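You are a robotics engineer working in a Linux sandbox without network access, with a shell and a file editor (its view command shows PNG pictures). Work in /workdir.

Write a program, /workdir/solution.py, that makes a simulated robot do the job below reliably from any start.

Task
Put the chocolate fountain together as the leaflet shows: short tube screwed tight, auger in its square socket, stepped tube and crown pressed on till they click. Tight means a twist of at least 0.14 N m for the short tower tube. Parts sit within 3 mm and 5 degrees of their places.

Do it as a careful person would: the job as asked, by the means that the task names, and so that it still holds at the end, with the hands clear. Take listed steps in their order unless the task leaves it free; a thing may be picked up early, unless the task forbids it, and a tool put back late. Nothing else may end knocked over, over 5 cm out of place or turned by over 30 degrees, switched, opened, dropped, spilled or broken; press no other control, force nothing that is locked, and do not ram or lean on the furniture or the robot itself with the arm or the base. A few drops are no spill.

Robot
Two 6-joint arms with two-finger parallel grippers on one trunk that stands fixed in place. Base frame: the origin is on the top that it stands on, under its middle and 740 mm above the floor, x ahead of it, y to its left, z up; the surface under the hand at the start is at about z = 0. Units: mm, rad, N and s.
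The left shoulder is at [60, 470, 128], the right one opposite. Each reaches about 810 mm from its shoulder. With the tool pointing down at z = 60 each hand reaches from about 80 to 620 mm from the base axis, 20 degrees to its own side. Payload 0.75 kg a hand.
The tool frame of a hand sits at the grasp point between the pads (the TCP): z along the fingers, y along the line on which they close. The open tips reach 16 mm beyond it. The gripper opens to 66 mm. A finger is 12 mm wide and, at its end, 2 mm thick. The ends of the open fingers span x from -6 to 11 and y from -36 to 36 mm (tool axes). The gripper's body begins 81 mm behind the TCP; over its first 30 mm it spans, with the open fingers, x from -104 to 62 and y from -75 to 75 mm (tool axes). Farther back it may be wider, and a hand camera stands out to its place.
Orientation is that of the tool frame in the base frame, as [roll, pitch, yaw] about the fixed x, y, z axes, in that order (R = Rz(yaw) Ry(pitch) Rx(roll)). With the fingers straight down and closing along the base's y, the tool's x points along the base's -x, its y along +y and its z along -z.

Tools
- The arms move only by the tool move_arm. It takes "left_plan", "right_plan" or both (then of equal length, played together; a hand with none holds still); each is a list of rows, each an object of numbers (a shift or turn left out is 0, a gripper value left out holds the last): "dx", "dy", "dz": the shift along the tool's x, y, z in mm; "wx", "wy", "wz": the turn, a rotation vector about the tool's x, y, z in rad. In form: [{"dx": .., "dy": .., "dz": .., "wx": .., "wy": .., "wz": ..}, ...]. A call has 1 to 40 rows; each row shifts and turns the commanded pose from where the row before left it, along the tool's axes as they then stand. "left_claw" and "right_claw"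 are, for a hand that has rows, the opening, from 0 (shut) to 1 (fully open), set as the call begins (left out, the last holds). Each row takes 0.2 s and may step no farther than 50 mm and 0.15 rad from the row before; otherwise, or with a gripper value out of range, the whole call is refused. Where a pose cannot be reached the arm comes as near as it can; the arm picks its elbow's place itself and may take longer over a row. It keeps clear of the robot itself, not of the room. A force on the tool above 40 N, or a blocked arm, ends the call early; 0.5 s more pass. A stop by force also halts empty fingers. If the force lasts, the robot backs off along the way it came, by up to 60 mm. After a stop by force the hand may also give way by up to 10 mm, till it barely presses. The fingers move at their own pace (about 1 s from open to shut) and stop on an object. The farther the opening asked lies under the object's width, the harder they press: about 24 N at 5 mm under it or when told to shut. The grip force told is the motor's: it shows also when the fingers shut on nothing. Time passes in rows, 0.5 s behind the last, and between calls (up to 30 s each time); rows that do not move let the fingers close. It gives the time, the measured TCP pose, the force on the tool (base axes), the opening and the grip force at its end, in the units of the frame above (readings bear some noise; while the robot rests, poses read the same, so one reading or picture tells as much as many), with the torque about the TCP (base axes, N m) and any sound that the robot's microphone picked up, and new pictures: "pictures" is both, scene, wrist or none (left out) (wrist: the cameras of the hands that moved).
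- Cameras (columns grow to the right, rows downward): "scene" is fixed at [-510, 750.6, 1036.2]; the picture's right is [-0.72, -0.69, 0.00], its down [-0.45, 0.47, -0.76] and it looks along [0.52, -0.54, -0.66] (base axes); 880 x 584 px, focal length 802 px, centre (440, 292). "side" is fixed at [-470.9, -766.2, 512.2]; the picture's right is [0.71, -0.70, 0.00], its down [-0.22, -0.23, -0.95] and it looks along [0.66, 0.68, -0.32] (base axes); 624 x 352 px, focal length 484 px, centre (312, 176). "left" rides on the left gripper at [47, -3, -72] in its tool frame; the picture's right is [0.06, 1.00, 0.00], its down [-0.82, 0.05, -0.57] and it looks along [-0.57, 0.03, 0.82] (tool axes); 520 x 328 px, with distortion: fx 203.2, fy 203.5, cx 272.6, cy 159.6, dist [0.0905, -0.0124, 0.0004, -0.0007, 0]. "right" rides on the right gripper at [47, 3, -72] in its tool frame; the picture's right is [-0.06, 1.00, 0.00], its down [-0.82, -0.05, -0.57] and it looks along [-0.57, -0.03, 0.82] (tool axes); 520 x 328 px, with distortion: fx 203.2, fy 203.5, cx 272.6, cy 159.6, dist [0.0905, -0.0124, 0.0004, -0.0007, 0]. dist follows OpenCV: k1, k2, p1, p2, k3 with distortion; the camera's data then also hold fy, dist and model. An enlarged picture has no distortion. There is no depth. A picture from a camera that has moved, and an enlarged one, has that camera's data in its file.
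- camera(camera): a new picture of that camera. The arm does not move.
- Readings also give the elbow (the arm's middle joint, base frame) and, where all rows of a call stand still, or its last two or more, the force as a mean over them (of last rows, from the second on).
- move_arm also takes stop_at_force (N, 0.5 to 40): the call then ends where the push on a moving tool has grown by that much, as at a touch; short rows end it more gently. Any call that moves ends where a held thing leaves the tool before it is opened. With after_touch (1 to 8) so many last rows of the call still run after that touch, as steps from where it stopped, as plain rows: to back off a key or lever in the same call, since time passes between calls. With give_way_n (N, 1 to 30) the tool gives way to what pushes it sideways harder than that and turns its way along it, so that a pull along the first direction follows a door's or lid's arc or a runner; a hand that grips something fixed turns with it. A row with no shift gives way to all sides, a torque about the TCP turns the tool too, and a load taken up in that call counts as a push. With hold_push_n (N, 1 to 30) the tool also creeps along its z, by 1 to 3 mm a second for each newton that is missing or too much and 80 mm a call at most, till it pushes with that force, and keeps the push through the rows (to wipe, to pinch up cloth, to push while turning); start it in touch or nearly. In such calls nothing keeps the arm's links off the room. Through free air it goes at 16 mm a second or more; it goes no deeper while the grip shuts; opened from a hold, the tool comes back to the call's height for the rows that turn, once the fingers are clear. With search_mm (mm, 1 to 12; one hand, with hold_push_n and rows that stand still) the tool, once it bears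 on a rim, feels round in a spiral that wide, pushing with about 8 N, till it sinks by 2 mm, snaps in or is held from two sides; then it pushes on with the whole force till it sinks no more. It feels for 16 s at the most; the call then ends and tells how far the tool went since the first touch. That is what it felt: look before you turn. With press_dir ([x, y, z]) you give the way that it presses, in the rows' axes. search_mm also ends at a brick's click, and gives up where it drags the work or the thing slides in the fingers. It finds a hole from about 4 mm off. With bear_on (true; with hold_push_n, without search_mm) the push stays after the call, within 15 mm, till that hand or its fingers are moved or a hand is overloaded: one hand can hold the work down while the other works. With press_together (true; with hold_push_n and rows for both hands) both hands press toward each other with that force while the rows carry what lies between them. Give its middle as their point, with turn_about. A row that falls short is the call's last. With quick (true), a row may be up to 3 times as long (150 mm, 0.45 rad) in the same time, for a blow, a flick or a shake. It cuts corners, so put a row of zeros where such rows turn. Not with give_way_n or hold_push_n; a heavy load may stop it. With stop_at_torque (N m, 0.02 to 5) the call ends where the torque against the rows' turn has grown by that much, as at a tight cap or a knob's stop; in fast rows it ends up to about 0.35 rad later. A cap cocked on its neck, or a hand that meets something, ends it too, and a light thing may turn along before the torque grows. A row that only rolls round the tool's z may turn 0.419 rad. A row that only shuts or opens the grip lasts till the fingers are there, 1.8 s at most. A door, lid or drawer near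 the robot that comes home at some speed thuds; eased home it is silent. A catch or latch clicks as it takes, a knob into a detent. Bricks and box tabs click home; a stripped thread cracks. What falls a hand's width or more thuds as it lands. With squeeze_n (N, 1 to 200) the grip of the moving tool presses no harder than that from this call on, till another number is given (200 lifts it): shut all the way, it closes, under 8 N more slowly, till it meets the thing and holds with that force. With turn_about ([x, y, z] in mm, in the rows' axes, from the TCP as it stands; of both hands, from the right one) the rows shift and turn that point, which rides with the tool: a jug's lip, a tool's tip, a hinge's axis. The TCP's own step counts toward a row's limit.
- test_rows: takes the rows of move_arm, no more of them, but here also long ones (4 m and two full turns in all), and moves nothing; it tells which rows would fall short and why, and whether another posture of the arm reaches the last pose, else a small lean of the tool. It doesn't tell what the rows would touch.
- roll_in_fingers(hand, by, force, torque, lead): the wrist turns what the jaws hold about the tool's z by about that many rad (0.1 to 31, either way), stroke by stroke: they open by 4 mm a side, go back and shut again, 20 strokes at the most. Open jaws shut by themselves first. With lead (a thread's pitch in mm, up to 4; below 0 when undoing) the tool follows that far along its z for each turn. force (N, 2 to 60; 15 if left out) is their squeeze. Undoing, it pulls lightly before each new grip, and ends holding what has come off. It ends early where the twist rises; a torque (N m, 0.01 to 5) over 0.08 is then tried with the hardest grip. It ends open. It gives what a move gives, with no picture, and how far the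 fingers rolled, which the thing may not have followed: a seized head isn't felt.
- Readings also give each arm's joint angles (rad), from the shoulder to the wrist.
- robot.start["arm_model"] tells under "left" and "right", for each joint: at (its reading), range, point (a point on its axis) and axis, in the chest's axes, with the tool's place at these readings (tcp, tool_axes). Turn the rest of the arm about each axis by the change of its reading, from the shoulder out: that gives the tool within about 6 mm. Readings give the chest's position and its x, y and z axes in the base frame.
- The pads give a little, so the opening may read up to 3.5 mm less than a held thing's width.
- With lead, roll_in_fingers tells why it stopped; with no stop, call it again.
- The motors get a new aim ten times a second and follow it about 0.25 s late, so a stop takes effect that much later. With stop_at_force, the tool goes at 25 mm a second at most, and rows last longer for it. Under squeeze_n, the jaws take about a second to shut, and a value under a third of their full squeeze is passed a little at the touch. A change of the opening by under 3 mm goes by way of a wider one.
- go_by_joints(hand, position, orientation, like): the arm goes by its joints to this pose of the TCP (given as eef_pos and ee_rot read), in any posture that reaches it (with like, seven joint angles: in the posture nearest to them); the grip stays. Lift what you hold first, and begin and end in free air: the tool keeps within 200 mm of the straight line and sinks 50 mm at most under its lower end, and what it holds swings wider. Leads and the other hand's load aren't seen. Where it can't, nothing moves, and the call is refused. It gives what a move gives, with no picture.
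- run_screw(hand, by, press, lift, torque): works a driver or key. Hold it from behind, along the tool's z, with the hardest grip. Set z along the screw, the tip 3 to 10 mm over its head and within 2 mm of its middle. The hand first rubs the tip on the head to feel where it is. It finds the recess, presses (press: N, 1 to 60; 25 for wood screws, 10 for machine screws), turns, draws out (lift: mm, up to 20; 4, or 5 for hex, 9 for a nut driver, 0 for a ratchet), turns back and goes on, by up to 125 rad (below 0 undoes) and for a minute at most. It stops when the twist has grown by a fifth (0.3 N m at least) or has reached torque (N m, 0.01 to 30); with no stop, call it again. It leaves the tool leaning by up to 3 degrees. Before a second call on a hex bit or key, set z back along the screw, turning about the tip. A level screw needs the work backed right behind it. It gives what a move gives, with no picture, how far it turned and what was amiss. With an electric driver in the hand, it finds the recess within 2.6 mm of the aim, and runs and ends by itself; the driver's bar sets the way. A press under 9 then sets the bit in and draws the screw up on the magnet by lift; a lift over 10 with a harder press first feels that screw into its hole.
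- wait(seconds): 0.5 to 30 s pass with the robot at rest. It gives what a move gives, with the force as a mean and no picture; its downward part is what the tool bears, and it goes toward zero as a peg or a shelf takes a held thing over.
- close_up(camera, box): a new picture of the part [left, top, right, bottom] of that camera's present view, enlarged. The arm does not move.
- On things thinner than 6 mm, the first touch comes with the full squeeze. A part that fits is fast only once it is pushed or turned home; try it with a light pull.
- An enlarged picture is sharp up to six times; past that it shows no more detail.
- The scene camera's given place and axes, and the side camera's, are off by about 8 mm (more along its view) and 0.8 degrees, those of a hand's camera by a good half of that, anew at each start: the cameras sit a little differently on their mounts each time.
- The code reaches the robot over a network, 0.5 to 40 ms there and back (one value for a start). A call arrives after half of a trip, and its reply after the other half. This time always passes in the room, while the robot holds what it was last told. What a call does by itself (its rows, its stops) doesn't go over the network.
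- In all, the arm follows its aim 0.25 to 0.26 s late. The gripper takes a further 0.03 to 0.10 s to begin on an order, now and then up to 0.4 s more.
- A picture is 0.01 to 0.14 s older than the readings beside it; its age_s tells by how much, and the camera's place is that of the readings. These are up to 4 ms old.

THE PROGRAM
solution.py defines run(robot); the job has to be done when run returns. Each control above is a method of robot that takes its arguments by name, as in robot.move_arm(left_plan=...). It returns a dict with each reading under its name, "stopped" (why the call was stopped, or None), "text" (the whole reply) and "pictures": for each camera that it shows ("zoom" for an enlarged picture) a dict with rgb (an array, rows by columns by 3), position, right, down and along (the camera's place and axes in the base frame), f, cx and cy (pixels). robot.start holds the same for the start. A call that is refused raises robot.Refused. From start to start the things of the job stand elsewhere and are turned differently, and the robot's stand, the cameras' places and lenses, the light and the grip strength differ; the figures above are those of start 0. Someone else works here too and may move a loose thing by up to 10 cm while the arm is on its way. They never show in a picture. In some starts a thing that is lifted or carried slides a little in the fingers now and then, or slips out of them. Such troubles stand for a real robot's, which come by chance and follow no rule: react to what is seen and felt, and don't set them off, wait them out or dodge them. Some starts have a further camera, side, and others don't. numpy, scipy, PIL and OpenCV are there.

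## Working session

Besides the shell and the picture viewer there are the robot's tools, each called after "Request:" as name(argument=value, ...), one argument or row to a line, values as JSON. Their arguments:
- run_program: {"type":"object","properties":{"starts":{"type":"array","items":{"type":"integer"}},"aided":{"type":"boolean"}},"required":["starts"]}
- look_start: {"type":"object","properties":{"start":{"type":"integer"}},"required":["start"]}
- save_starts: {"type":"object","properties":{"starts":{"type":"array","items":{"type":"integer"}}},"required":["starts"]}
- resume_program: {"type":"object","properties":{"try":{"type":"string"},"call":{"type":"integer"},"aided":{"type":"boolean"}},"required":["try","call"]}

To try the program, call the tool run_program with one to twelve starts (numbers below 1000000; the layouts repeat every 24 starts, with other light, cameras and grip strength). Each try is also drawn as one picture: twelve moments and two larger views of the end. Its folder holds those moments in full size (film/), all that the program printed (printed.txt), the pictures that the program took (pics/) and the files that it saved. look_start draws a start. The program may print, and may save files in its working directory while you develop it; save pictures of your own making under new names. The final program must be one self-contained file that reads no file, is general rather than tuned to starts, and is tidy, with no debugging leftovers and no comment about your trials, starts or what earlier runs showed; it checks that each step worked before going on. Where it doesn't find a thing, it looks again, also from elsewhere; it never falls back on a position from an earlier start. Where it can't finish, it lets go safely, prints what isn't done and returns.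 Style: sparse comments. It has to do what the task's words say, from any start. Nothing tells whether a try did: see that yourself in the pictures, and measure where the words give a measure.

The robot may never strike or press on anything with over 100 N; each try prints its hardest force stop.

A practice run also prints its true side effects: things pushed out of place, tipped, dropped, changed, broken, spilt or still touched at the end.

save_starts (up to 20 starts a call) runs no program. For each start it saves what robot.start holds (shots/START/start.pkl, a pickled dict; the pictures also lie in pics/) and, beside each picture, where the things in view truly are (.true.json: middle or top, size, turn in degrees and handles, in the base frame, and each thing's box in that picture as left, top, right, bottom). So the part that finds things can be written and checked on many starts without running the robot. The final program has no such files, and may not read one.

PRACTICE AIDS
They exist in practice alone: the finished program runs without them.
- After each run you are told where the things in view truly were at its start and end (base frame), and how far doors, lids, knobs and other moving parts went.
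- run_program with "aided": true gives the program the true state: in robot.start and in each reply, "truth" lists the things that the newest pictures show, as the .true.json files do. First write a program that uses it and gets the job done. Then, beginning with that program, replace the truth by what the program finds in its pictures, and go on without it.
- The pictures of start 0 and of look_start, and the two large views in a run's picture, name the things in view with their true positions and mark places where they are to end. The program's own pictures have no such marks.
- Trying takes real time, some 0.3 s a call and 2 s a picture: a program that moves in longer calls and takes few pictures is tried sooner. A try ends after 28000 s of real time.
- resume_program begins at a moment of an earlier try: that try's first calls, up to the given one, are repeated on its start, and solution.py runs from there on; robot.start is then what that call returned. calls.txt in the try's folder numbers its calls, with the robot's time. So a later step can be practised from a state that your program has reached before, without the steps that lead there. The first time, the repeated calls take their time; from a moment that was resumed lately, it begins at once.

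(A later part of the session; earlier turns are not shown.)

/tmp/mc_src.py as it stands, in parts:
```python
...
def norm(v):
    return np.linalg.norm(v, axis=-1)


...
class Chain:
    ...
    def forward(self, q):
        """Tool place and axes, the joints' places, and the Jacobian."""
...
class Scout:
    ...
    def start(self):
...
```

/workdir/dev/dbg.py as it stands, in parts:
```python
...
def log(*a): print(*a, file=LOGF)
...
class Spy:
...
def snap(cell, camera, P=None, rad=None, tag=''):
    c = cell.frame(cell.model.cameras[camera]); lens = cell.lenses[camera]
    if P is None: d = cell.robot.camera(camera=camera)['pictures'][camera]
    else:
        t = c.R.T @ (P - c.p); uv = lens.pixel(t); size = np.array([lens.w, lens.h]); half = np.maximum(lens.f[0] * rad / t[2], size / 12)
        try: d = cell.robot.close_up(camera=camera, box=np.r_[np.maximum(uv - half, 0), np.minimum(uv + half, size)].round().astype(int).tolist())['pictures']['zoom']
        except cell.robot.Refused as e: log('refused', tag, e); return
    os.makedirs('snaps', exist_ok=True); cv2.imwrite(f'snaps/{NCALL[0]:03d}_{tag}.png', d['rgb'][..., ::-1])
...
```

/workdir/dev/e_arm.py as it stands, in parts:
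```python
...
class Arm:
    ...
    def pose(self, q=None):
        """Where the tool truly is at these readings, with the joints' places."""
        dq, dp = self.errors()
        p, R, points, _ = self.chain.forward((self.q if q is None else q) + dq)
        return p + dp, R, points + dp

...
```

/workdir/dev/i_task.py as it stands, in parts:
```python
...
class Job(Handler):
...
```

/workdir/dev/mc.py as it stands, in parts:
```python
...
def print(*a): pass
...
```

View /tmp/m73.png

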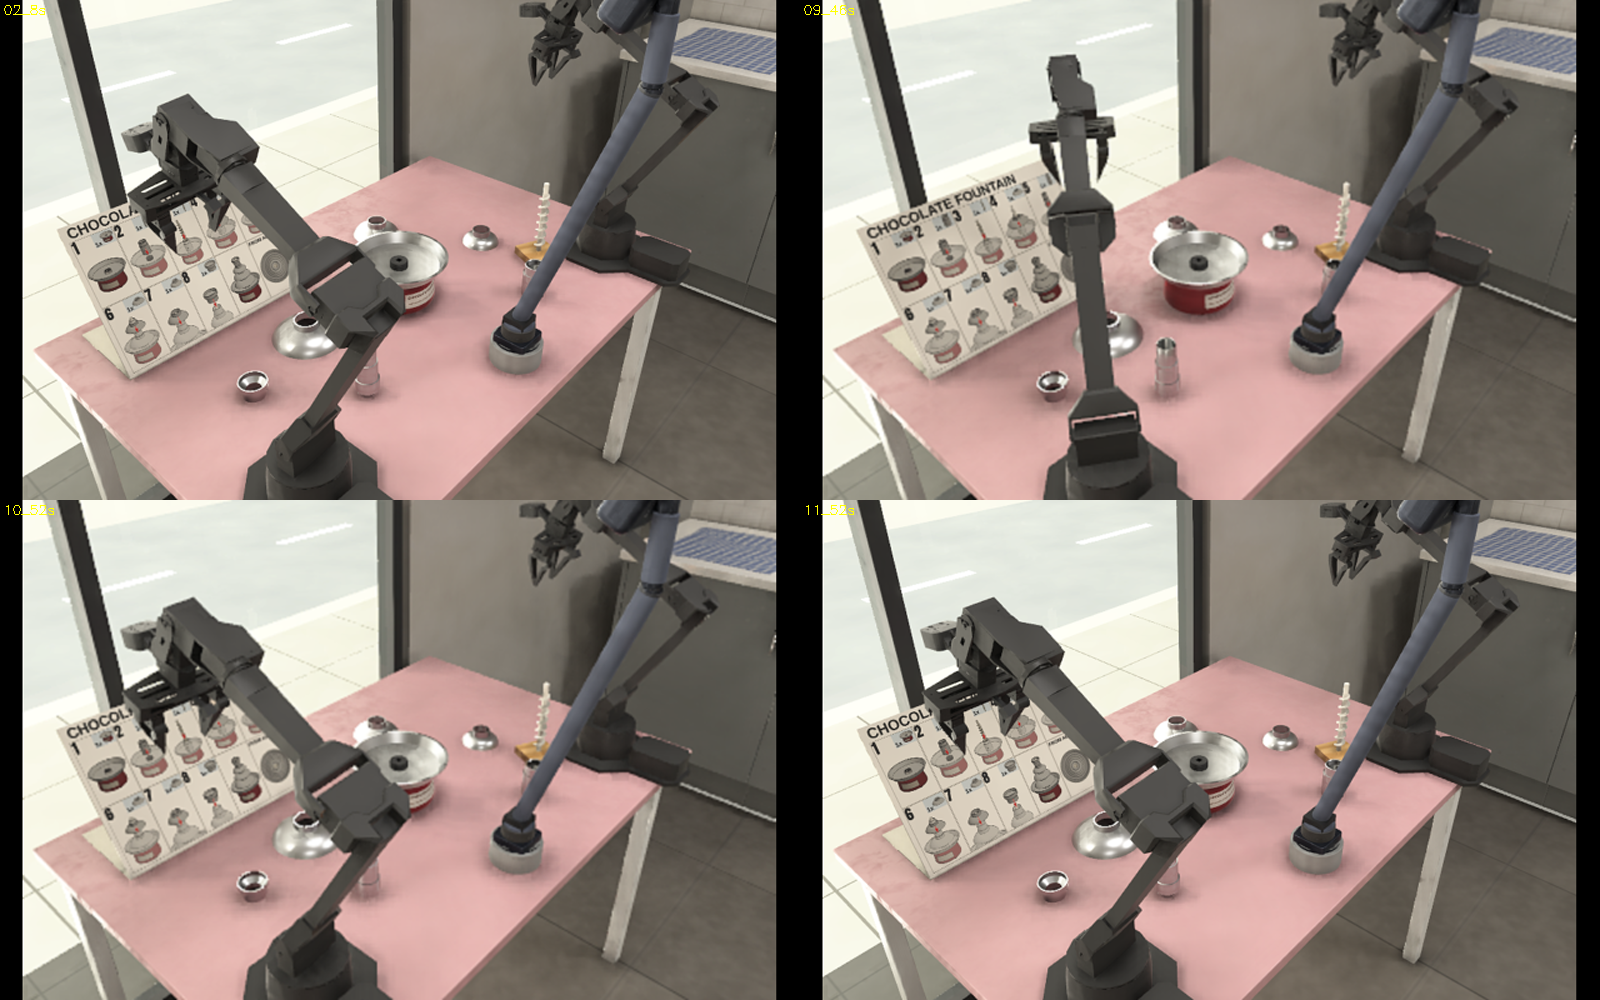

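```bash
cd /workdir; sed -n 1985,2081p solution.py; cat dev/dbg.py; cat dev/x16.py; cat dev/build.sh
```

```text
            self.resight(*HANDS)
            if self.sits(step, 3.5, 14 if name == 'short tube' else 4):
                return
        if name == 'auger' and self.radius(self.last_seen) > 50:
            f = self.frame('stand')
            self.scout.suppose('stand', f.p, f.R)
            if self.scout.confirm('stand'):
                return
        if not (self.scout.seek(name, self.last_seen) or name != 'auger' and self.scout.find(name)):
            raise Trouble(f'the {name} is not to be found')

    def recover(self, step, trouble):
        cell, name, body = self.cell, step.name, self.parts.get(step.name)
        if body:
            self.last_seen = self.frame(name).p
        if body and body.hand:
            (arm, grip, _), at_tower = self.plan, self.radius(self.last_seen) < 30
            arm.jaws(0)
            if isinstance(trouble, Lost) and (at_tower or arm.width < 2):
                del self.parts[name]
                arm.jaws(66)
                if not at_tower and arm.pose()[0][2] < 200:
                    arm.shift(70 * UP, touch=True)
            else:
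                self.unthread(step)
            if arm.held and isinstance(trouble, (Lost, Hidden)):
                self.last_seen = self.set_down(step)
            elif isinstance(trouble, Awry):
                self.plan = Plan(arm, grip, None)
        for arm in cell.arms.values():
            if not arm.held:
                self.withdraw(arm)
        if trouble.args == ('base',):
            cell.clear()
            self.scout.find_base()
        elif isinstance(trouble, Moved) and not body.hand:
            standing = self.frame(name).R[2, 2] > 0.99 and self.last_seen[2] < 10
            if not (standing and self.scout.find('stand' if name == 'auger' else name)):
                self.parts.pop(name, None)
        if name not in self.parts or isinstance(trouble, Askew):
            self.locate(step)

    def mount(self, step):
        troubles = []
        while len(troubles) < 14 and all(sum(str(a) == str(b) for b in troubles) < 5 for a in troubles):
            try:
                if troubles:
                    self.recover(step, troubles[-1])
                if not self.parts[step.name].parent:
                    if not self.parts[step.name].hand:
                        self.take(step)
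                    for _ in range(2):
                        if self.plan.put is None:
                            self.hand_over(step)
                    if self.plan.put is None:
                        raise Hidden(f'no hand gets a grip on the {step.name} that serves')
                    self.insert(step)
                return self.finish(step)
            except Trouble as error:
                print(f'Setback with the {step.name}: {error}.')
                troubles.append(error)
        raise troubles[-1]

    def run(self):
        self.scout.start()
        for step in STEPS:
            self.mount(step)
            self.done.append(step.name)
            print(f'The {step.name} is in place.')
        self.cell.clear()

    def give_up(self):
        """Sets down what is in hand and takes the arms out of the way, as far as that can be done."""
        for step in STEPS:
            body = self.parts.get(step.name)
            if body and body.hand:
                with suppress(Trouble):
                    self.unthread(step)
                    self.set_down(step)
                if step.name in self.parts and self.skin(step.name)[:, 2].min() < 15:
                    del self.parts[step.name]
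        for arm in self.cell.arms.values():
            with suppress(Trouble):
                if not arm.held:
                    arm.jaws(66)
                    if 'base' in self.parts:
                        self.withdraw(arm)
                    self.cell.park(arm)


def run(robot):
    job = Job(robot)
    try:
        job.run()
    except Exception as error:
        job.give_up()
        print(f'Stopped, as {error}. Not done:', ', '.join(step.name for step in STEPS if step.name not in job.done))


# ---- development only
STILL = [{'dx': 0.}]
import pickle, time, os, io, traceback
np.set_printoptions(precision=2, suppress=True, linewidth=200)
LOGF = open('log.txt', 'w', buffering=1)
def log(*a): print(*a, file=LOGF)
TRUE = {'base': 'fountain base', 'large tier': 'large fountain tier', 'middle tier': 'middle fountain tier', 'small tier': 'small fountain tier', 'crown': 'fountain crown', 'short tube': 'short tower tube', 'stepped tube': 'stepped tower tube', 'stand': 'auger stand', 'auger': 'fountain auger'}
SHOTS, RECORD, LAST, NCALL = [], [], {}, [0]
class Spy:
    def __init__(s, robot): s._r = robot; s.start = robot.start; s.Refused = robot.Refused
    def __getattr__(s, name):
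        def f(**k):
            NCALL[0] += 1; r = getattr(s._r, name)(**k)
            if r.get('truth') is not None: LAST['truth'] = {t['name']: t for t in r['truth']}
            extra = [l for l in r['text'].split('\n') if not l.startswith(('time_s', 'left_', 'right_', 'chest')) and 'joints allow' not in l]
            if name not in ('camera', 'close_up') and (extra or set(k) - {'left_plan', 'right_plan'}): log('    >', NCALL[0], name, {a: b for a, b in k.items() if 'plan' not in a}, ' | '.join(extra)[:500], 'w', r.get('left_grip_width'), r.get('right_grip_width'))
            LAST['reply'] = r
            if 'heard' in r['text']: log('   HEARD', repr(r.get('heard')))
            return r
        return f
_fit_shape = fit_shape
def fit_shape(pic, shape, t0, R0, cov, screens=()):
    t = time.process_time()
    fit = _fit_shape(pic, shape, t0, R0, cov, screens)
    SHOTS.append(dict(pic=pic, t0=t0, R0=R0, cov=cov, fit=fit, dt=time.process_time() - t, screens=screens, shape=shape))
    return fit
def overlay(pic, fit, scale=1.3):
    im = cv2.resize(pic.rgb[:, :, ::-1], None, fx=scale, fy=scale, interpolation=cv2.INTER_CUBIC)
    if fit is not None:
        for (u, v), q in zip(fit.uv, fit.support):
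            cv2.circle(im, (int(round(((u + .5) * scale - .5) * 16)), int(round(((v + .5) * scale - .5) * 16))), 14, (0, 255, 0) if q > .2 else (255, 0, 255), -1, cv2.LINE_AA, 4)
    return im
_look = Cell.look
def look(self, camera, body, *a, **k):
    SHOTS.clear()
    name = ([m for m, s in [*SHAPES.items(), *TUMBLED.items()] if s is body.shape] + ['?'])[0]
    ok = _look(self, camera, body, *a, **k)
    if SHOTS:
        s = max(SHOTS, key=lambda s: s['fit'].quality if s['fit'] else 0); f = s['fit']; i = NCALL[0]
        os.makedirs('fits', exist_ok=True)
        cv2.imwrite(f'fits/{i:03d}_{camera}_{name.replace(" ", "")}.jpg', overlay(s['pic'], f), [1, 85])
        c = self.frame(self.model.cameras[camera]); b = self.frame(body); pic = s['pic']
        RECORD.append(dict(call=i, camera=camera, name=name, hand=body.hand, data=dict(f=pic.f[0], cx=pic.c[0] + .5, cy=pic.c[1] + .5), jpg=cv2.imencode('.jpg', pic.rgb, [1, 97])[1], t0=s['t0'], R0=s['R0'], cov=s['cov'], cam=(c.p, c.R), body=(b.p, b.R), ok=ok,
                           fit=f and (f.t, f.R, f.quality), arms={h: (a.q, a.width, a.pose()[:2]) for h, a in self.arms.items()},
                           screens=[(SOLID_NAMES.get(id(sh)), p, R) for sh, p, R in s['screens']]))
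        msg = f'  look {i} {camera} {name}{"*" if body.hand else ""} d={norm(s["t0"]):.0f}'
        if f is not None:
            msg += f' q={f.quality:.2f} n={len(f.uv)} moved {f.t - s["t0"]} {np.degrees(norm(swing(f.R[:, 2], s["R0"][:, 2]))):.1f}deg'
        if len(SHOTS) > 1: msg += ' of ' + str([round(float(s['fit'].quality), 2) for s in SHOTS if s['fit']])
        if ok:
            e, _ = self.model.misfit(self.model.sightings[-1]); msg += f' chi {e @ self.model.sightings[-1][-1] @ e:.0f}'
        else: msg += ' REJECTED'
        t = LAST.get('truth', {}).get(TRUE.get(name))
        if t: msg += f' | true {t["centre"]} tilt {t["tilt"]} off {(b.at(body.shape.height / 2) - t["centre"]).round(1)}'
        log(msg)
    else: log(f'  look {camera} {name}: not in view')
    return ok
Cell.look = look
SOLID_NAMES = {**{id(s): f'TUMBLED[{n!r}]' for n, s in TUMBLED.items()}, **{id(s): f'SHAPES[{n!r}]' for n, s in SHAPES.items()}}
for n in ('FINGERS[0]', 'FINGERS[1]', 'GRIPPER', 'FOREARM', 'UPPER_ARM', 'ARM_FOOT', 'MAST', 'MAST_FOOT'): SOLID_NAMES[id(eval(n))] = n
_drive = Arm.drive
def drive(self, path, **k):
    r = _drive(self, path, **k); p, R, _ = self.pose(); p1, R1, _ = self.pose(path[-1])
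    log(f'  m{NCALL[0]} t={r["time_s"]:.0f} {self.hand} {len(path)} -> {p.round(1)} err {(p - p1).round(1)} rot {np.degrees(norm(rotvec(R @ R1.T))):.1f} F {r.get(self.hand + "_ft_force")} w {self.width} {r["stopped"] or ""}')
    return r
Arm.drive = drive
def snap(cell, camera, P=None, rad=None, tag=''):
    c = cell.frame(cell.model.cameras[camera]); lens = cell.lenses[camera]
    if P is None: d = cell.robot.camera(camera=camera)['pictures'][camera]
    else:
        t = c.R.T @ (P - c.p); uv = lens.pixel(t); size = np.array([lens.w, lens.h]); half = np.maximum(lens.f[0] * rad / t[2], size / 12)
        try: d = cell.robot.close_up(camera=camera, box=np.r_[np.maximum(uv - half, 0), np.minimum(uv + half, size)].round().astype(int).tolist())['pictures']['zoom']
        except cell.robot.Refused as e: log('refused', tag, e); return
    os.makedirs('snaps', exist_ok=True); cv2.imwrite(f'snaps/{NCALL[0]:03d}_{tag}.png', d['rgb'][..., ::-1])
def save_record(cell):
    pickle.dump(dict(record=RECORD, x=cell.model.x, cams={n: cell.model.local(b) for n, b in cell.model.cameras.items()}, parts={n: (cell.frame(b).p, cell.frame(b).R) for n, b in cell.parts.items()}), open('record.pkl', 'wb'))
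    for h in HANDS:
        x = cell.model.x[cell.model.errors[h]]; log(h, 'dq', np.degrees(x[:6]), 'dp', x[6:], 'cam', cell.model.local(cell.model.cameras[h])[0], np.degrees(cell.model.x[cell.model.cameras[h].index[3:]]))
    log('cpu', time.process_time(), 'unknowns', len(cell.model.x))
import base64, zlib
def _named():
    g = globals(); d = {n: v for n, v in g.items() if isinstance(v, type) and v.__module__ == Job.__module__}
    d.update({n: eval(n) for n in SOLID_NAMES.values()}); d['SOCKET'] = SOCKET
    return d
def checkpoint(job, tag, *extra):
    ids = {id(v): n for n, v in _named().items()}; ids[id(job.cell.robot)] = 'ROBOT'
    class P(pickle.Pickler):
        def persistent_id(s, o): return 'IMG' if isinstance(o, np.ndarray) and o.ndim == 3 and o.size > 1e5 else ids.get(id(o))
    b = io.BytesIO(); job.model.factor = None; P(b, 4).dump((job, NCALL[0], extra))
    os.makedirs('ck', exist_ok=True); open(f'ck/{NCALL[0]:04d}_{tag.replace(" ", "")}.txt', 'w').write(base64.b64encode(zlib.compress(b.getvalue())).decode()); log('CHECKPOINT', NCALL[0], tag)
def restore(robot, text):
    names = _named(); names['ROBOT'] = robot; names['IMG'] = None
    class U(pickle.Unpickler):
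        def persistent_load(s, n): return names[n]
    job, NCALL[0], extra = U(io.BytesIO(zlib.decompress(base64.b64decode(text)))).load()
    return (job, *extra)
def truth(*names): return ' '.join(f'{n}: {t["centre"]} turn {t.get("yaw")} tilt {t["tilt"]}' for n in names for t in [LAST.get('truth', {}).get(TRUE[n])] if t)


_mount = Job.mount
def mount(self, step):
    self.cell.arms['left'].call(STILL); checkpoint(self, 'before ' + step.name); _mount(self, step)
Job.mount = mount
_recover = Job.recover
def recover(self, step, trouble):
    checkpoint(self, 'recover ' + step.name, STEPS.index(step), type(trouble).__name__, trouble.args); _recover(self, step, trouble)
Job.recover = recover
def run(robot):
    t0 = time.time(); job = Job(Spy(robot))
    try: job.run(); print('ALL DONE', job.cell.snaps)
    except Trouble as e: log(traceback.format_exc()); print('FAILED', repr(e)); job.give_up()
    except Exception as e: log(traceback.format_exc()); print('CRASH', repr(e))
    finally: save_record(job.cell); print('real', round(time.time() - t0), 'cpu', round(time.process_time()))
#!/bin/bash
cd /workdir/dev; cat a_geom.py b_vision.py c_shapes.py d_model.py e_arm.py f_cell.py g_find.py h_scout.py i_task.py "$@" > ../solution.py; python3 -c "import sys; sys.path.insert(0,'/workdir'); sys.dont_write_bytecode=True; import solution"
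```

```bash
cd /workdir; sed -n 1110,1375p solution.py
```

```text
    """Whether the shape at this pose lies on the table or on one of the solids, and cuts into none."""
    gaps = [(p + shape.skin @ R.T)[:, 2].min()] + [gap_between([(shape, p, R)], [solid]) for solid in solids]
    return bool(abs(min(gaps)) < 10)


def recognise(shots, shape, rise, reach, solids):
    """The shots and their fits, best first, of the pose on which two or more agree best; none if there is none."""
    options = [[]]
    for shot in shots:
        for fit in shot.search(shape, rise, reach, solids):
            fits = [(other, fit if other is shot else other.check(shape, *shot.pose(fit))) for other in shots]
            fits = sorted((pair for pair in fits if Shot.merit(*pair) > 15), key=lambda pair: -Shot.merit(*pair))
            if len(fits) > 1:
                options.append(fits)
    best = max(options, key=lambda fits: sum(Shot.merit(*pair) for pair in fits))
    if sum(Shot.merit(*pair) for pair in best) < 48:
        return []
    if not shape.round:
        angle = max(np.arange(-180, 181) * 4 * DEG,
                    key=lambda a: sum(shot.ends(*screwed(fit.t, fit.R, a)) for shot, fit in best))
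        for _, fit in best:
            fit.t, fit.R = screwed(fit.t, fit.R, angle)
    return best


class Survey:
    """Wide pictures laid onto level planes, where the outlines of the parts are searched."""

    def __init__(self, model, views):
        self.views = [(view, model.frame(view.body, view.stops)) for view in views]
        self.worth, self.fields = sum(view.worth for view in views) + 0.5, {}

    def field(self, z):
        if z not in self.fields:
            self.fields[z] = sum(view.edges(c, z) * view.worth for view, c in self.views) / self.worth
        return self.fields[z]

    def response(self, P, T):
        half, total = int(abs(P[:, :2]).max() / STEP) + 2, 0
        at = np.round(P[:, :2] / STEP).astype(int) + half
        for field, value in zip(self.field(P[0, 2]), (T[:, 1] ** 2 - T[:, 0] ** 2, -2 * T[:, 0] * T[:, 1])):
            stencil = np.zeros((2 * half + 1,) * 2, np.float32)
            np.add.at(stencil, (at[:, 1], at[:, 0]), value / len(P))
            total = total + cv2.filter2D(field, -1, stencil)
        return np.maximum(total, 0.01)

    def candidates(self, name, taken):
        """The likeliest places and turns of the part, away from the circles (middle, radius) that are taken."""
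        if name == 'stand':
            yaws, maps = np.arange(12) * 7.5 * DEG, []
            for yaw in yaws:
                c = box((-40, 40), (-40, 40), (21,))[[0, 1, 3, 2, 0]] @ turn(UP * yaw).T
                maps.append(np.min([self.response(*line(a, b, 1)) for a, b in zip(c, c[1:])], 0))
            score, yaw = np.max(maps, 0), yaws[np.argmax(maps, 0)]
        else:
            score = np.exp(np.mean([np.log(self.response(*ring(r, z, 1))) for r, z in MARKS[name]], 0))
            yaw = 0 * score
        for middle, radius in taken:
            score[norm((TABLE - middle)[..., :2]) < radius] = 0
        i, j = np.nonzero((score == maximum_filter(score, 15)) & (score > 0.08))
        return [(TABLE[i[k], j[k]], turn(UP * yaw[i[k], j[k]])) for k in np.argsort(-score[i, j])]

    def strays(self, solids, near):
        """Places where the table shows edges that run several ways and belong to nothing known, likeliest first."""
        def blur(a, cells=7):
            return cv2.GaussianBlur(a, (0, 0), cells)

        total, weight, grid = 0, 0.3, TABLE[2::4, 2::4] + 10 * UP
        for view, c in self.views:
            hidden = np.any([shape.hides((grid.reshape(-1, 3) - p) @ R, (c.p - p) @ R) for shape, p, R in solids], 0)
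            free = cv2.erode(np.float32(~hidden).reshape(grid.shape[:2]), np.ones((3, 3)))
            worth, field = view.worth * cv2.resize(free, TABLE.shape[1::-1]), view.edges(c, 10)
            field *= (np.hypot(*field) > 0.3) * worth
            total, weight = total + blur(np.hypot(*field)) - np.hypot(*map(blur, field)), weight + blur(worth)
        heat = blur(total / weight, 10) / (1 + (norm((TABLE - near)[..., :2]) / 300) ** 2)
        i, j = np.nonzero(heat == maximum_filter(heat, 41))
        return TABLE[i, j][np.argsort(-heat[i, j])]

    def points(self):
        """Places of the details that show in two pictures."""
        sift, found, points = cv2.SIFT_create(600), [], [np.zeros((0, 3))]
        for view, c in self.views:
            keys, looks = sift.detectAndCompute(cv2.cvtColor(view.pic.rgb, cv2.COLOR_RGB2GRAY), None)
            if len(keys) > 1:
                found.append((c.p, view.pic.rays(np.array([k.pt for k in keys])) @ c.R.T, unit(looks)))
        for (p, A, a), (q, B, b) in combinations(found, 2):
            like = a @ b.T
            match = like.argmax(1)
            mutual = (like.argmax(0)[match] == np.arange(len(a))) & (like.max(1) > 0.88)
            A, B = A[mutual], B[match[mutual]]
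            N = np.cross(A, B)
            square = (N * N).sum(1) + 1e-9
            u, v = ((np.cross(q - p, D) * N).sum(1) / square for D in (B, A))
            good = (u > 150) & (v > 150) & ((N @ (q - p)) ** 2 < 6 * square) & (square > 0.02)
            points.append((p + u[:, None] * A)[good])
        return np.vstack(points)

    def leaflet(self):
        """The leaflet's bulk, from the leaning plane on which its print lies; None if there is none."""
        P = self.points()
        P = P[(P[:, 2] > 15) & (P[:, 2] < 270) & (P[:, 0] > 0) & (norm(P) < 1000)]
        if len(P) < 40:
            return None
        a, b, c = P[RNG.integers(len(P), size=(3, 500))]
        N = unit(np.cross(b - a, c - a))
        on = (abs(N @ P.T - (N * a).sum(1)[:, None]) < 8) & (abs(abs(N[:, 2:]) - 0.45) < 0.15)
        P = P[on[on.sum(1).argmax()]]
        group = connected_components(norm(P[:, None] - P) < 60)[1]
        P = P[group == np.bincount(group, minlength=1).argmax()]
        if len(P) < 30:
            return None
        n = np.linalg.svd(P - P.mean(0), full_matrices=False)[2][2]
        back = unit(-np.sign(n[2]) * n * [1, 1, 0])
        R = np.stack([back, np.cross(UP, back), UP], 1)
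        x, y, z = (P @ R).T
        slope, foot = np.polyfit(z, x, 1)
        more = np.clip(440 - np.ptp(y), 20, 80)
        ends = (y.min() - more, y.max() + more)
        return (Block(np.r_[box((foot - 12, foot + 190), ends, (0,)),
                            box((foot + 270 * slope - 5, foot + 200), ends, (270,))]), np.zeros(3), R)


class Scout:
    """Calibrates the arms on the fountain's base, and finds the parts."""
    # The camera's place for each calibrating look: back from the base, aside, height; and the hand's spin.
    STANCES = [(230, 0, 420, 0), (60, 90, 380, -1.3), (220, 120, 400, -2.6), (300, -40, 350, -0.3),
               (90, -100, 400, 1.4), (200, -130, 390, 2.6), (130, 0, 350, 0)]
    LOOSE = ['large tier', 'middle tier', 'small tier', 'stand', 'crown', 'short tube', 'stepped tube']

    def __init__(self, cell):
        self.cell, self.model, self.parts = cell, cell.model, cell.parts

    def start(self):
        cell = self.cell
        for arm in sorted(cell.arms.values(), key=lambda arm: -arm.pose()[0][2]):
            cell.follow(arm, arm.sweep(arm.q, arm.q + [0, -0.25, 0, 0, 0, 0]))
            cell.park(arm)
        self.find_base()
        views = [View(cell, camera) for camera in cell.fixed]
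        for arm in cell.arms.values():
            views += self.calibrate(arm) + self.sweep(arm)
        survey = Survey(self.model, views)
        cell.fixtures += filter(None, [survey.leaflet()])
        for name in self.LOOSE:
            for p, R in survey.candidates(name, self.taken(name))[:1]:
                self.suppose(name, p, R)
        for name in self.LOOSE:
            if not (name in self.parts and self.confirm(name) or self.find(name, survey)):
                raise Trouble(f'the {name} is not to be found')

    def suppose(self, name, p, R, mm=5.):
        self.cell.place(name, p, R, [mm, mm, .2, .002, .002, .2 if name == 'base' else .1])
        if name == 'stand':
            self.cell.place('auger', p + 5 * UP, R, [mm, mm, 1, .02, .02, .1])

    def taken(self, name):
        bodies = [b for other, b in self.parts.items() if other not in (name, 'auger') and not b.hand and not b.parent]
        return [(self.cell.frame(b).p, b.shape.radius + 10) for b in bodies]

    def find_base(self):
        def hand_views():
            for arm in self.cell.arms.values():
                for x, y in ((300, 0), (350, 250), (150, 150)):
                    if self.cell.vantage(arm, np.array([x, y * np.sign(arm.chain.shoulder[1]), 100]), [(230, 320)]):
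                        yield View(self.cell, arm.hand, ())
                self.cell.park(arm)

        for view in chain((View(self.cell, camera, ()) for camera in self.cell.fixed), hand_views()):
            for p, R in Survey(self.model, [view]).candidates('base', [])[:3]:
                self.suppose('base', p, self.cell.frame(self.parts['base']).R if 'base' in self.parts else R, 25)
                if self.cell.look(view.camera, self.parts['base']):
                    return self.cell.clear()
        raise Trouble('the base is not to be seen')

    def calibrate(self, arm):
        cell, base, views, seen = self.cell, self.parts['base'], [], 0
        for back, side, z, spin in self.STANCES:
            foot = cell.frame(base).p
            az = arm.chain.bearing(foot)
            eye = foot - back * heading(az) + side * heading(az + np.pi / 2) + z * UP
            q = cell.aim(arm, eye, foot + 100 * UP, spin)
            path = q is not None and cell.route(arm, q)
            if path:
                cell.follow(arm, path)
                seen += cell.look(arm.hand, base)
                views.append(View(cell, arm.hand))
        if seen < 4:
            raise Trouble(f'the {arm.hand} camera does not make out the base')
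        cell.look(arm.hand, base, SOCKET, np.arange(4) * np.pi / 8)
        return views

    def sweep(self, arm):
        """Wide pictures of the arm's side of the table."""
        views, side = [], np.sign(arm.chain.shoulder[1])
        for x, y in ((70, 60), (480, 130), (470, 400), (260, 330), (170, 560)):
            if self.cell.vantage(arm, np.array([x, side * y, 0]), [(150, 400), (90, 400)]):
                views.append(View(self.cell, arm.hand))
        self.cell.park(arm)
        return views

    def watchers(self, target, stances, without=()):
        """Takes one hand after the other to look at the target, and yields it there."""
        for arm in sorted(self.cell.arms.values(), key=lambda arm: norm(target - arm.chain.shoulder)):
            self.cell.park(self.cell.other(arm))
            for sides in (0, .4, -.4, .8, -.8), (1.3, -1.3, 1.8, -1.8, 2.4, -2.4):
                if self.cell.vantage(arm, target, [*stances, (250, 270)], sides, without=without):
                    yield arm

    def confirm(self, name):
        """Looks closely whether the part is where it is thought to be."""
        body = self.parts[name]
        bodies = [body] + [self.parts['auger']] * (name == 'stand')
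        target = self.cell.frame(body).at(max(b.shape.height for b in bodies) / 2)
        for arm in islice(self.watchers(target, [(170, 330 - target[2]), (110, 340 - target[2])], bodies), 2):
            if self.cell.look(arm.hand, body):
                if name != 'stand':
                    return True
                f = self.cell.frame(body)
                auger = self.cell.place('auger', f.at(5), f.R, [1.5, 1.5, 1, .04, .04, .02])
                if self.cell.look(arm.hand, auger, yaws=np.arange(4) * np.pi / 2):
                    return True
        return False

    def overview(self):
        views = [View(self.cell, camera) for camera in self.cell.fixed]
        for arm in self.cell.arms.values():
            self.cell.park(self.cell.other(arm))
            views += self.sweep(arm)
        return Survey(self.model, views)

    def find(self, name, survey=None):
        """Searches a standing part: round where it was last, then all over the table."""
        def surveys():
            if survey:
                yield survey
            elif old:
                views = [View(self.cell, camera) for camera in self.cell.fixed]
                near = self.watchers(self.cell.frame(old).p * [1, 1, 0], [(150, 360), (90, 380)], [old])
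                yield Survey(self.model, views + [View(self.cell, arm.hand) for arm in islice(near, 2)])
            yield self.overview()

        old = self.parts.get(name)
        for found in surveys():
            for p, R in found.candidates(name, self.taken(name))[:3]:
                self.suppose(name, p, R)
                if self.confirm(name):
                    return True
        self.parts.pop(name, None)
        return False

    def inspect(self, name, target, rise, reach):
        """Looks from several sides for the part, however it lies, with its middle round the target."""
        cell, shape = self.cell, TUMBLED[name]
        self.parts.pop(name, None)
        radius = reach + norm(shape.skin - UP * shape.height / 2).max()
        stances = [(170, 330), (120, 330), (80, 300)] if reach > 50 else [(170, 280), (120, 300), (80, 300)]
        around = [body for body in self.parts.values() if target[2] > 80]
        shots = [Shot(cell, arm, target, radius) for arm in islice(self.watchers(target, stances, around), 3)]
        fits = recognise(shots, shape, rise, reach, cell.solids()[len(cell.fixtures):])
        if fits:
            p, R = Shot.pose(*fits[0])
            body = cell.place(name, p, R, [8, 8, 8, .1, .1, .1], shape=shape if R[2, 2] < 0.8 else None)
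            for shot, fit in fits:
                self.model.add(shot.camera, body, shot.stops, fit, shape.round)
        return bool(fits)
```

```bash
cd /workdir/dev; cat > x19.py <<'EOF'


_drive2 = Arm.drive
def drive(self, path, **k):
    q0 = self.q.copy()
    r = _drive2(self, path, **k)
    log('     from', q0, 'to', path[-1], 'now', self.q)
    if r['stopped']:
        log(r['text'])
        for q in path:
            J = self.chain.forward(q)[3] * np.r_[[1e-3] * 3, 1, 1, 1][:, None]
            log('      ', q, self.pose(q)[0].round(), np.linalg.svd(J)[1][-1].round(3), 'gain', norm(np.linalg.inv(J.T)[:3]).round(1))
        for c in self.cell.fixed: snap(self.cell, c, tag=c)
        snap(self.cell, self.hand, tag=self.hand)
    return r
Arm.drive = drive
def run(robot):
    job = Job(Spy(robot))
    try: job.scout.start()
    except Trouble as e: log(traceback.format_exc()); print('FAILED', repr(e))
EOF
./build.sh dbg.py x19.py
```

```text
(no output)
```

Request:
run_program(
  starts=[73],
  aided=true,
)

```text
start 73: the program ran to its end; ended at 143 s after 89 calls; force stops 0; side effects: none; picture: runs/038_start73/film.png
truly, at the start (base frame, mm): fountain auger middle [159.0, -334.0, 101.0], turned -114.0 degrees; large fountain tier middle [347.0, 222.0, 21.0], turned -44.0 degrees; middle fountain tier middle [519.0, -161.0, 19.0], turned 16.0 degrees; small fountain tier middle [304.0, -304.0, 17.0], turned 10.0 degrees; short tower tube middle [90.0, -203.0, 38.0], turned -126.0 degrees; stepped tower tube middle [147.0, 256.0, 56.0], turned 92.0 degrees; fountain crown middle [294.0, 397.0, 16.0], turned 128.0 degrees; fountain base middle [300.0, 0.0, 52.0], turned -90.0 degrees; auger stand middle [159.0, -334.0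, 11.0], turned -114.0 degrees; fountain leaflet middle [585.0, 317.0, 133.0], turned -91.0 degrees
truly, at the end (base frame, mm): fountain auger middle [159.0, -334.0, 101.0], turned -114.0 degrees; large fountain tier middle [347.0, 222.0, 21.0], turned -44.0 degrees; middle fountain tier middle [519.0, -161.0, 19.0], turned 16.0 degrees; small fountain tier middle [304.0, -304.0, 17.0], turned 10.0 degrees; short tower tube middle [90.0, -203.0, 38.0], turned -126.0 degrees; stepped tower tube middle [147.0, 256.0, 56.0], turned 92.0 degrees; fountain crown middle [294.0, 397.0, 16.0], turned 128.0 degrees; auger stand middle [159.0, -334.0, 11.0], turned -114.0 degrees
```

```bash
cd /workdir/runs/038_start73; cut -c1-220 log.txt | sed -n 1,70p; sed -n 28,40p calls.txt; cat pics/037_left.json
```

```text
  m1 t=2 right 3 -> [ 263.5 -234.4  362.4] err [ 0.4 -1.6 -0.2] rot 0.2 F [2.8, 1.8, 0.8] w 66.0 
     from [0.86 0.03 1.37 0.   1.76 0.86] to [ 0.86 -0.22  1.37  0.    1.76  0.86] now [ 0.86 -0.22  1.37 -0.    1.76  0.86]
  m2 t=4 right 8 -> [ 277.8 -471.1  380.2] err [-2.2 -1.   2.1] rot 0.5 F [4.4, 2.1, 6.7] w 66.0 
     from [ 0.86 -0.22  1.37 -0.    1.76  0.86] to [-0.   -0.52  1.57  0.    1.8  -0.  ] now [-0.02 -0.53  1.56  0.01  1.8  -0.01]
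  m3 t=5 left 3 -> [311.5 133.6 356.9] err [-1.6 -0.2  0.4] rot 0.4 F [7.0, -10.1, 8.6] w 66.0 
     from [ 0.93  0.42  0.93 -0.    1.82  0.92] to [ 0.93  0.17  0.93 -0.    1.82  0.92] now [0.93 0.16 0.94 0.   1.81 0.92]
  m4 t=8 left 12 -> [278.4 473.7 382.2] err [-1.3  3.8  4.1] rot 0.5 F [4.7, -1.6, 7.9] w 66.0 
     from [0.93 0.16 0.94 0.   1.81 0.92] to [ 0.   -0.52  1.57 -0.    1.8  -0.  ] now [-0.03 -0.52  1.55  0.01  1.81 -0.02]
  look 6 scene base d=1531 q=0.52 n=519 moved [ -3.47  -0.43 -30.77] 0.9deg chi 0
  m9 t=13 left 11 -> [220.3 142.1 355.5] err [-0.8 -3.1 -5.5] rot 0.8 F [-4.2, 9.0, -10.4] w 66.0 
     from [-0.03 -0.52  1.55  0.01  1.81 -0.02] to [ 1.1  -0.03  1.17  0.03  1.8  -0.02] now [ 1.1  -0.03  1.18  0.03  1.79 -0.02]
  look 10 left base d=473 q=0.71 n=345 moved [23.6  30.63 10.66] 5.6deg chi 0 | true [300.0, 0.0, 52.0] tilt 0 off [-13.4 -10.6   0. ]
  m12 t=16 left 13 -> [344.6  61.6 296.5] err [ 3.3  0.5 -1. ] rot 0.7 F [-16.3, 12.5, -9.4] w 66.0 
     from [ 1.1  -0.03  1.18  0.03  1.79 -0.02] to [0.71 0.64 0.53 0.73 1.95 1.26] now [0.71 0.66 0.5  0.73 1.96 1.28]
  look 13 left base d=395 q=0.72 n=477 moved [ 1.72 -2.61 -1.03] 0.6deg chi 0 | true [300.0, 0.0, 52.0] tilt 0 off [-13.3  -9.3   0. ]
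  m15 t=20 left 13 -> [289.8 201.8 330.1] err [-1.   2.5  3.4] rot 1.0 F [6.5, -2.6, 4.3] w 66.0 
     from [0.71 0.66 0.5  0.73 1.96 1.28] to [ 0.44 -0.44  2.03  0.95  1.01  2.07] now [ 0.43 -0.45  2.03  0.97  1.02  2.05]
  look 16 left base d=476 q=0.65 n=594 moved [-0.06  9.13 -0.27] 0.8deg chi 1 | true [300.0, 0.0, 52.0] tilt 0 off [-15.6 -10.    0. ]
  m18 t=26 left 25 -> [161.9 188.5 316.5] err [-0.   1.5  2. ] rot 0.3 F [-0.1, 2.8, -6.0] w 66.0 
     from [ 0.43 -0.45  2.03  0.97  1.02  2.05] to [ 1.33 -0.46  1.81 -0.21  1.29  0.27] now [ 1.33 -0.46  1.81 -0.2   1.3   0.26]
  look 19 left base d=465 q=0.67 n=550 moved [2.66 1.32 0.1 ] 0.2deg chi 1 | true [300.0, 0.0, 52.0] tilt 0 off [-15.5  -9.5   0. ]
  m21 t=31 left 17 -> [171.5   6.3 315.9] err [-2.  -3.3 -6. ] rot 0.7 F [1.7, 19.0, -10.1] w 66.0 
     from [ 1.33 -0.46  1.81 -0.2   1.3   0.26] to [ 1.64  0.51  0.71 -0.91  1.89 -1.36] now [ 1.64  0.52  0.71 -0.91  1.89 -1.35]
  look 22 left base d=417 q=0.68 n=554 moved [-4.44  3.12  3.98] 0.3deg chi 4 | true [300.0, 0.0, 52.0] tilt 0 off [-14.7  -7.7   0. ]
  m24 t=34 left 12 -> [118.4 105.7 317.8] err [-0.4  1.7  2.5] rot 0.5 F [-2.7, -7.7, 3.7] w 66.0 
     from [ 1.64  0.52  0.71 -0.91  1.89 -1.35] to [ 1.87 -0.33  1.98 -1.12  1.08 -2.12] now [ 1.87 -0.34  1.98 -1.12  1.09 -2.12]
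  look 25 left base d=460 q=0.69 n=600 moved [-1.63 -0.34 -0.06] 0.5deg chi 3 | true [300.0, 0.0, 52.0] tilt 0 off [-14.   -8.1   0. ]
  m27 t=41 left 27 -> [255.9  59.1 282.6] err [ 0.7 -1.6 -3.7] rot 0.6 F [-6.8, 14.5, -9.1] w 66.0 
     from [ 1.87 -0.34  1.98 -1.12  1.09 -2.12] to [ 1.13  0.33  0.93 -0.05  1.76 -0.04] now [ 1.13  0.34  0.93 -0.05  1.76 -0.05]
  look 28 left base d=370 q=0.71 n=570 moved [ 0.68 -0.74  0.71] 0.1deg chi 1 | true [300.0, 0.0, 52.0] tilt 0 off [-14.  -8.   0.]
  look 30 left base d=370 q=0.52 n=138 moved [ 0.    0.07 -0.2 ] 0.1deg of [0.52, 0.51, 0.22, 0.51] chi 1 | true [300.0, 0.0, 52.0] tilt 0 off [-13.9  -8.    0. ]
  m31 t=44 left 7 -> [ 70.9 162.1 331.9] err [ 1.7 -1.4  2. ] rot 0.9 F [-0.6, -10.0, 6.6] w 66.0 
     from [ 1.13  0.34  0.93 -0.05  1.76 -0.05] to [ 1.55 -0.08  1.33 -0.05  1.9  -0.04] now [ 1.55 -0.08  1.32 -0.06  1.9  -0.03]
  m33 t=47 left 12 -> [368.4 418.9 328.1] err [ 0.1 -0.  -2. ] rot 1.2 F [-10.3, 0.8, -9.9] w 66.0 
     from [ 1.55 -0.08  1.32 -0.06  1.9  -0.03] to [ 0.16 -0.07  1.32 -0.05  1.9  -0.05] now [ 0.16 -0.06  1.31 -0.05  1.91 -0.06]
  m35 t=49 left 6 -> [175.7 391.6 330.6] err [-0.4  1.1  0.5] rot 1.6 F [4.1, -0.9, 6.6] w 66.0 
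     from [ 0.16 -0.06  1.31 -0.05  1.91 -0.06] to [ 0.59 -0.62  1.77 -0.05  1.99 -0.06] now [ 0.6  -0.63  1.77 -0.06  1.98 -0.03]
  m37 t=53 left 14 -> [126.7 464.2 331.1] err [-2.9 -0.6  1. ] rot 0.8 F [1.4, 1.1, 5.5] w 66.0 
     from [ 0.6  -0.63  1.77 -0.06  1.98 -0.03] to [-0.1  -0.85  1.86 -0.    2.08  1.07] now [-0.09 -0.86  1.86 -0.    2.09  1.07]
  m39 t=55 left 10 -> [283.4 470.2 373.1] err [ 3.7  0.2 -5. ] rot 1.4 F [-4.9, 0.9, -9.6] w 66.0 
     from [-0.09 -0.86  1.86 -0.    2.09  1.07] to [ 0.   -0.53  1.57 -0.07  1.75 -0.04] now [-0.   -0.51  1.57 -0.06  1.75 -0.04]
  m40 t=58 right 11 -> [ 212.2 -156.4  356.8] err [-0.6  2.6 -3.3] rot 0.7 F [-3.5, -7.2, -8.3] w 66.0 
     from [-0.02 -0.53  1.57  0.01  1.81 -0.01] to [ 1.1  -0.09  1.24  0.03  1.79 -0.02] now [ 1.11 -0.08  1.24  0.02  1.78 -0.03]
  look 41 right base d=475 q=0.72 n=356 moved [-12.43   5.06   1.96] 0.1deg chi 0 | true [300.0, 0.0, 52.0] tilt 0 off [-10.1  -6.1   0. ]
  m43 t=62 right 14 -> [203.   -2.3 294.2] err [ 2.5  3.5 -3.4] rot 0.2 F [1.3, 7.2, 4.8] w 66.0 
     from [ 1.11 -0.08  1.24  0.02  1.78 -0.03] to [ 1.53  0.66  0.5  -0.81  2.06 -1.3 ] now [ 1.53  0.69  0.46 -0.81  2.06 -1.32]
  look 44 right base d=391 q=0.71 n=472 moved [-3.2  -3.86 -3.6 ] 1.3deg chi 0 | true [300.0, 0.0, 52.0] tilt 0 off [-7. -3.  0.]
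  m46 t=66 right 13 -> [ 122.8 -125.6  331.9] err [-0.6 -3.6  3.4] rot 0.5 F [-0.7, 7.7, 3.8] w 66.0 
     from [ 1.53  0.69  0.46 -0.81  2.06 -1.32] to [ 1.83 -0.4   1.99 -1.05  1.14 -2.08] now [ 1.83 -0.41  1.99 -1.05  1.15 -2.08]
  look 47 right base d=476 q=0.74 n=598 moved [ 0.48  1.42 -0.57] 0.5deg chi 0 | true [300.0, 0.0, 52.0] tilt 0 off [-6.6 -2.7  0. ]
  m49 t=72 right 24 -> [ 220.6 -226.9  307.9] err [ 0.  -2.3  0.7] rot 0.3 F [-1.0, 0.8, -6.4] w 66.0 
     from [ 1.83 -0.41  1.99 -1.05  1.15 -2.08] to [ 0.85 -0.46  1.82  0.2   1.36 -0.4 ] now [ 0.85 -0.46  1.82  0.2   1.37 -0.4 ]
  look 50 right base d=465 q=0.70 n=550 moved [-0.7  -0.95 -0.67] 0.2deg chi 0 | true [300.0, 0.0, 52.0] tilt 0 off [-6.4 -2.6  0. ]
  m52 t=76 right 17 -> [ 341.8 -103.   319.4] err [ 2.2  1.2 -4.1] rot 0.7 F [-13.8, -8.8, -9.2] w 66.0 
     from [ 0.85 -0.46  1.82  0.2   1.37 -0.4 ] to [0.6  0.42 0.86 0.82 1.87 1.27] now [0.61 0.43 0.85 0.81 1.88 1.27]
  look 53 right base d=418 q=0.70 n=566 moved [0.55 0.66 0.25] 0.2deg chi 0 | true [300.0, 0.0, 52.0] tilt 0 off [-6.4 -2.6  0. ]
  m55 t=80 right 12 -> [ 306.9 -196.9  327.2] err [-1.3  0.5  3.6] rot 0.6 F [5.9, 3.3, 3.6] w 66.0 
     from [0.61 0.43 0.85 0.81 1.88 1.27] to [ 0.42 -0.35  1.95  1.    1.09  2.17] now [ 0.42 -0.35  1.94  1.    1.09  2.17]
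  look 56 right base d=460 q=0.70 n=598 moved [0.26 1.07 0.92] 0.1deg chi 1 | true [300.0, 0.0, 52.0] tilt 0 off [-6.6 -2.5  0. ]
  m58 t=86 right 27 -> [259.1 -77.6 282.2] err [ 0.6  0.5 -2.8] rot 0.4 F [-5.4, -11.9, -8.5] w 66.0 
     from [ 0.42 -0.35  1.94  1.    1.09  2.17] to [ 1.08  0.29  0.99  0.02  1.8  -0.03] now [ 1.08  0.3   0.99  0.02  1.8  -0.03]
  look 59 right base d=371 q=0.73 n=554 moved [ 0.3  -0.03 -0.41] 0.2deg chi 1 | true [300.0, 0.0, 52.0] tilt 0 off [-6.7 -2.5  0. ]
  look 61 right base d=370 q=0.55 n=134 moved [-0.04  0.29 -0.44] 0.1deg of [0.55, 0.27, 0.24, 0.25] chi 1 | true [300.0, 0.0, 52.0] tilt 0 off [-4.7 -2.4  0. ]
  m62 t=89 right 7 -> [  69.6 -170.9  331.3] err [-0.2  0.6  1.2] rot 0.7 F [1.1, 9.3, 6.1] w 66.0 
     from [ 1.08  0.3   0.99  0.02  1.8  -0.03] to [ 1.5  -0.11  1.35  0.02  1.96 -0.05] now [ 1.51 -0.11  1.35  0.01  1.96 -0.04]
  m64 t=92 right 11 -> [ 359.6 -422.7  326.9] err [-1.  -1.4 -3.2] rot 0.9 F [-7.8, 0.0, -7.4] w 66.0 
     from [ 1.51 -0.11  1.35  0.01  1.96 -0.04] to [ 0.15 -0.08  1.31  0.02  1.96 -0.02] now [ 0.14 -0.08  1.32  0.03  1.97 -0.03]
  m66 t=94 right 6 -> [ 169.7 -397.   333.2] err [-0.5 -1.   3.2] rot 1.1 F [4.5, 0.2, 6.6] w 66.0 
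     from [ 0.14 -0.08  1.32  0.03  1.97 -0.03] to [ 0.55 -0.62  1.77  0.02  2.05 -0.06] now [ 0.56 -0.63  1.76  0.01  2.05 -0.06]
  m68 t=98 right 14 -> [ 124.4 -457.   329.9] err [-1.4  0.7 -0.2] rot 0.6 F [2.4, 1.3, 5.1] w 66.0 
28 40.7 s close_up
29 40.9 s camera
30 41.0 s close_up
31 43.5 s move_arm
32 43.5 s camera
33 47.0 s move_arm
34 47.0 s camera
35 48.9 s move_arm
36 48.9 s camera
37 52.6 s move_arm
38 52.6 s camera
39 55.4 s move_arm
40 58.3 s move_arm
{"position": [69.5, 199.5, 401.0], "right": [0.9959, 0.0692, 0.0574], "down": [0.0231, -0.8136, 0.581], "along": [0.0869, -0.5773, -0.8119], "f": 203.2, "cx": 272.6, "cy": 159.6, "fy": 203.5, "dist": [0.0905, -0.0124, 0.0004, -0.0007, 0], "model": "radial", "age_s": 0.119}
```

```bash
cd /workdir; sed -n '/^class Chain/,/^class /p' dev/d_model.py; ls shots | head -30; sed -n 1,40p dev/mc.py
```

```text
class Chain:
    """An arm's kinematics in the base frame."""
    JOINTS = [0, 1, 3, 4, 5, 6]

    def __init__(self, start, hand):
        m = start['arm_model'][hand]
        axes, chest = np.array(start['chest axes']).T, np.array(start['chest position'])
        self.q0, self.limits = np.array(m['at'])[self.JOINTS], np.array(m['range'])[self.JOINTS]
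        self.points = np.array(m['point'])[self.JOINTS] @ axes.T + chest
        self.axes = unit(np.array(m['axis'])[self.JOINTS] @ axes.T)
        self.p0 = axes @ m['tcp'] + chest
        self.R0 = Rotation.from_matrix(axes @ np.array(m['tool_axes']).T).as_matrix()
        self.shoulder = self.points[1]
        self.limits[[2, 4], 0] = 0.3, 0.15  # keeps the elbow and the wrist from going straight

    def forward(self, q):
        """Tool place and axes, the joints' places, and the Jacobian."""
        R, t, points, axes = EYE, np.zeros(3), np.zeros((6, 3)), np.zeros((6, 3))
        for i in range(6):
            points[i], axes[i] = R @ self.points[i] + t, R @ self.axes[i]
            R = R @ turn(self.axes[i] * (q[i] - self.q0[i]))
            t = points[i] - R @ self.points[i]
        p = R @ self.p0 + t
        return p, R @ self.R0, points, np.vstack([np.cross(axes, p - points).T, axes.T])

    def inverse(self, p, R, q):
        scale = np.array([.005] * 3 + [1.] * 3)
        for _ in range(30):
            p1, R1, _, J = self.forward(q)
            e, J = np.r_[p - p1, cv2.Rodrigues(R @ R1.T)[0][:, 0]] * scale, J * scale[:, None]
            if abs(e).max() < 3e-5:
                return q
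            step = np.linalg.solve(J.T @ J + 1e-4 * np.eye(6), J.T @ e)
            q = q + step * min(1, 0.5 / abs(step).max())
        return None

    def room(self, q):
        """How far the nearest joint is from its limit."""
        return min((q - self.limits[:, 0]).min(), (self.limits[:, 1] - q).min())

    def bearing(self, p):
        return np.arctan2(*(p - self.shoulder)[1::-1])

    def guess(self, p, R):
        """A posture with the elbow up and the wrist bent down, near the pose."""
        side, az = np.sign(self.axes[0, 2]), self.bearing(p - 200 * R[:, 2])
        across = np.cross(UP, heading(az))
        return np.array([side * az, 0, 1.3, 0, 1.1, side * np.arctan2(R[:, 0] @ across, R[:, 1] @ across)])

    def angles(self, reply, hand):
        """The joint readings, with their rounding refined by the tool's position reading."""
        q = np.array(reply[hand + '_joint angles'])[self.JOINTS]
        p, _, _, J = self.forward(q)
        return q + J[:3].T @ np.linalg.solve(J[:3] @ J[:3].T + 300 ** 2 * EYE, reply[hand + '_eef_pos'] - p)


class Frame:
0
1
10
11
12
13
14
15
16
17
18
19
2
20
21
22
23
3
4
5
6
7
8
9
# offline planning test on random layouts, with ideal arms and eyes
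import sys, glob, json, pickle, re, time, traceback, os
os.environ['OMP_NUM_THREADS'] = os.environ['OPENBLAS_NUM_THREADS'] = '1'
src = ''.join(open(f).read() for f in sorted(glob.glob('/workdir/dev/[a-j]_*.py')))
src = '\n'.join('' if re.match(r'\s*log\(', l) else l for l in src.split('\n'))
open(f'/tmp/mc_src.py', 'w').write(src); exec(compile(src, '/tmp/mc_src.py', 'exec'))
np.set_printoptions(precision=0, suppress=True, linewidth=200)
TRUE = {'base': 'fountain base', 'leaflet': 'fountain leaflet', 'large tier': 'large fountain tier', 'middle tier': 'middle fountain tier', 'small tier': 'small fountain tier', 'crown': 'fountain crown', 'short tube': 'short tower tube', 'stepped tube': 'stepped tower tube', 'stand': 'auger stand'}
LAY = []
for k in range(24):
    d = {t['name']: t for f in glob.glob(f'/workdir/shots/{k}/pics/*.true.json') for t in json.load(open(f))['things']}
    LAY.append({n: (np.array(d[m]['centre']) * [1, 1, 0], d[m]['yaw'] * DEG) for n, m in TRUE.items() if m in d})
LAY[14].setdefault('base', (np.array([300., 0, 0]), -90 * DEG))
def leaflet(p, yaw, more=0):
    ends = (-190 - more, 190 + more)
    return Block(np.r_[box((-65 - more / 5, 100 + more), ends, (0,)), box((55, 75 + 2 * more), ends, (266,))]), p, turn(UP * (yaw + 90 * DEG))
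def layout(rng, mode):
    while True:
        L0 = LAY[rng.integers(24)]
        if len(L0) == 9: break
    L = dict(L0); leaf = leaflet(*L['leaflet'])
    def free(n, p):
        r = SHAPES[n].radius
        if not (-20 < p[0] < 600 and abs(p[1]) < 580): return False
        if leaf[0].distance((p[None] - leaf[1]) @ leaf[2])[0] < r + 15 or norm(p) < r + 62 or min(norm(p - [60, s * 470, 0]) for s in (1, -1)) < r + 110: return False
        return all(norm(p - L[m][0]) > r + SHAPES[m].radius + 25 for m in L if m not in (n, 'leaflet'))
    names = [n for n in L if n not in ('base', 'leaflet')]
    for n in (rng.permutation(names) if mode else []):
        for _ in range(50):
            o = LAY[rng.integers(24)].get(n)
            if o is not None and free(n, p := o[0] + rng.uniform(-30, 30, 3) * [1, 1, 0]): L[n] = p, o[1]; break
    for n in rng.permutation(names)[:2]:
        for _ in range(50):
            if free(n, p := L[n][0] + rng.uniform(40, 100) * heading(rng.uniform(0, 7))): L[n] = p, L[n][1] + rng.uniform(-.5, .5); break
    return L
G = {}
def drive(self, path, touch=False, claw=None, **options):
    cell = self.cell
    if claw is not None: self.width = claw
    cur = G.get('step')
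```

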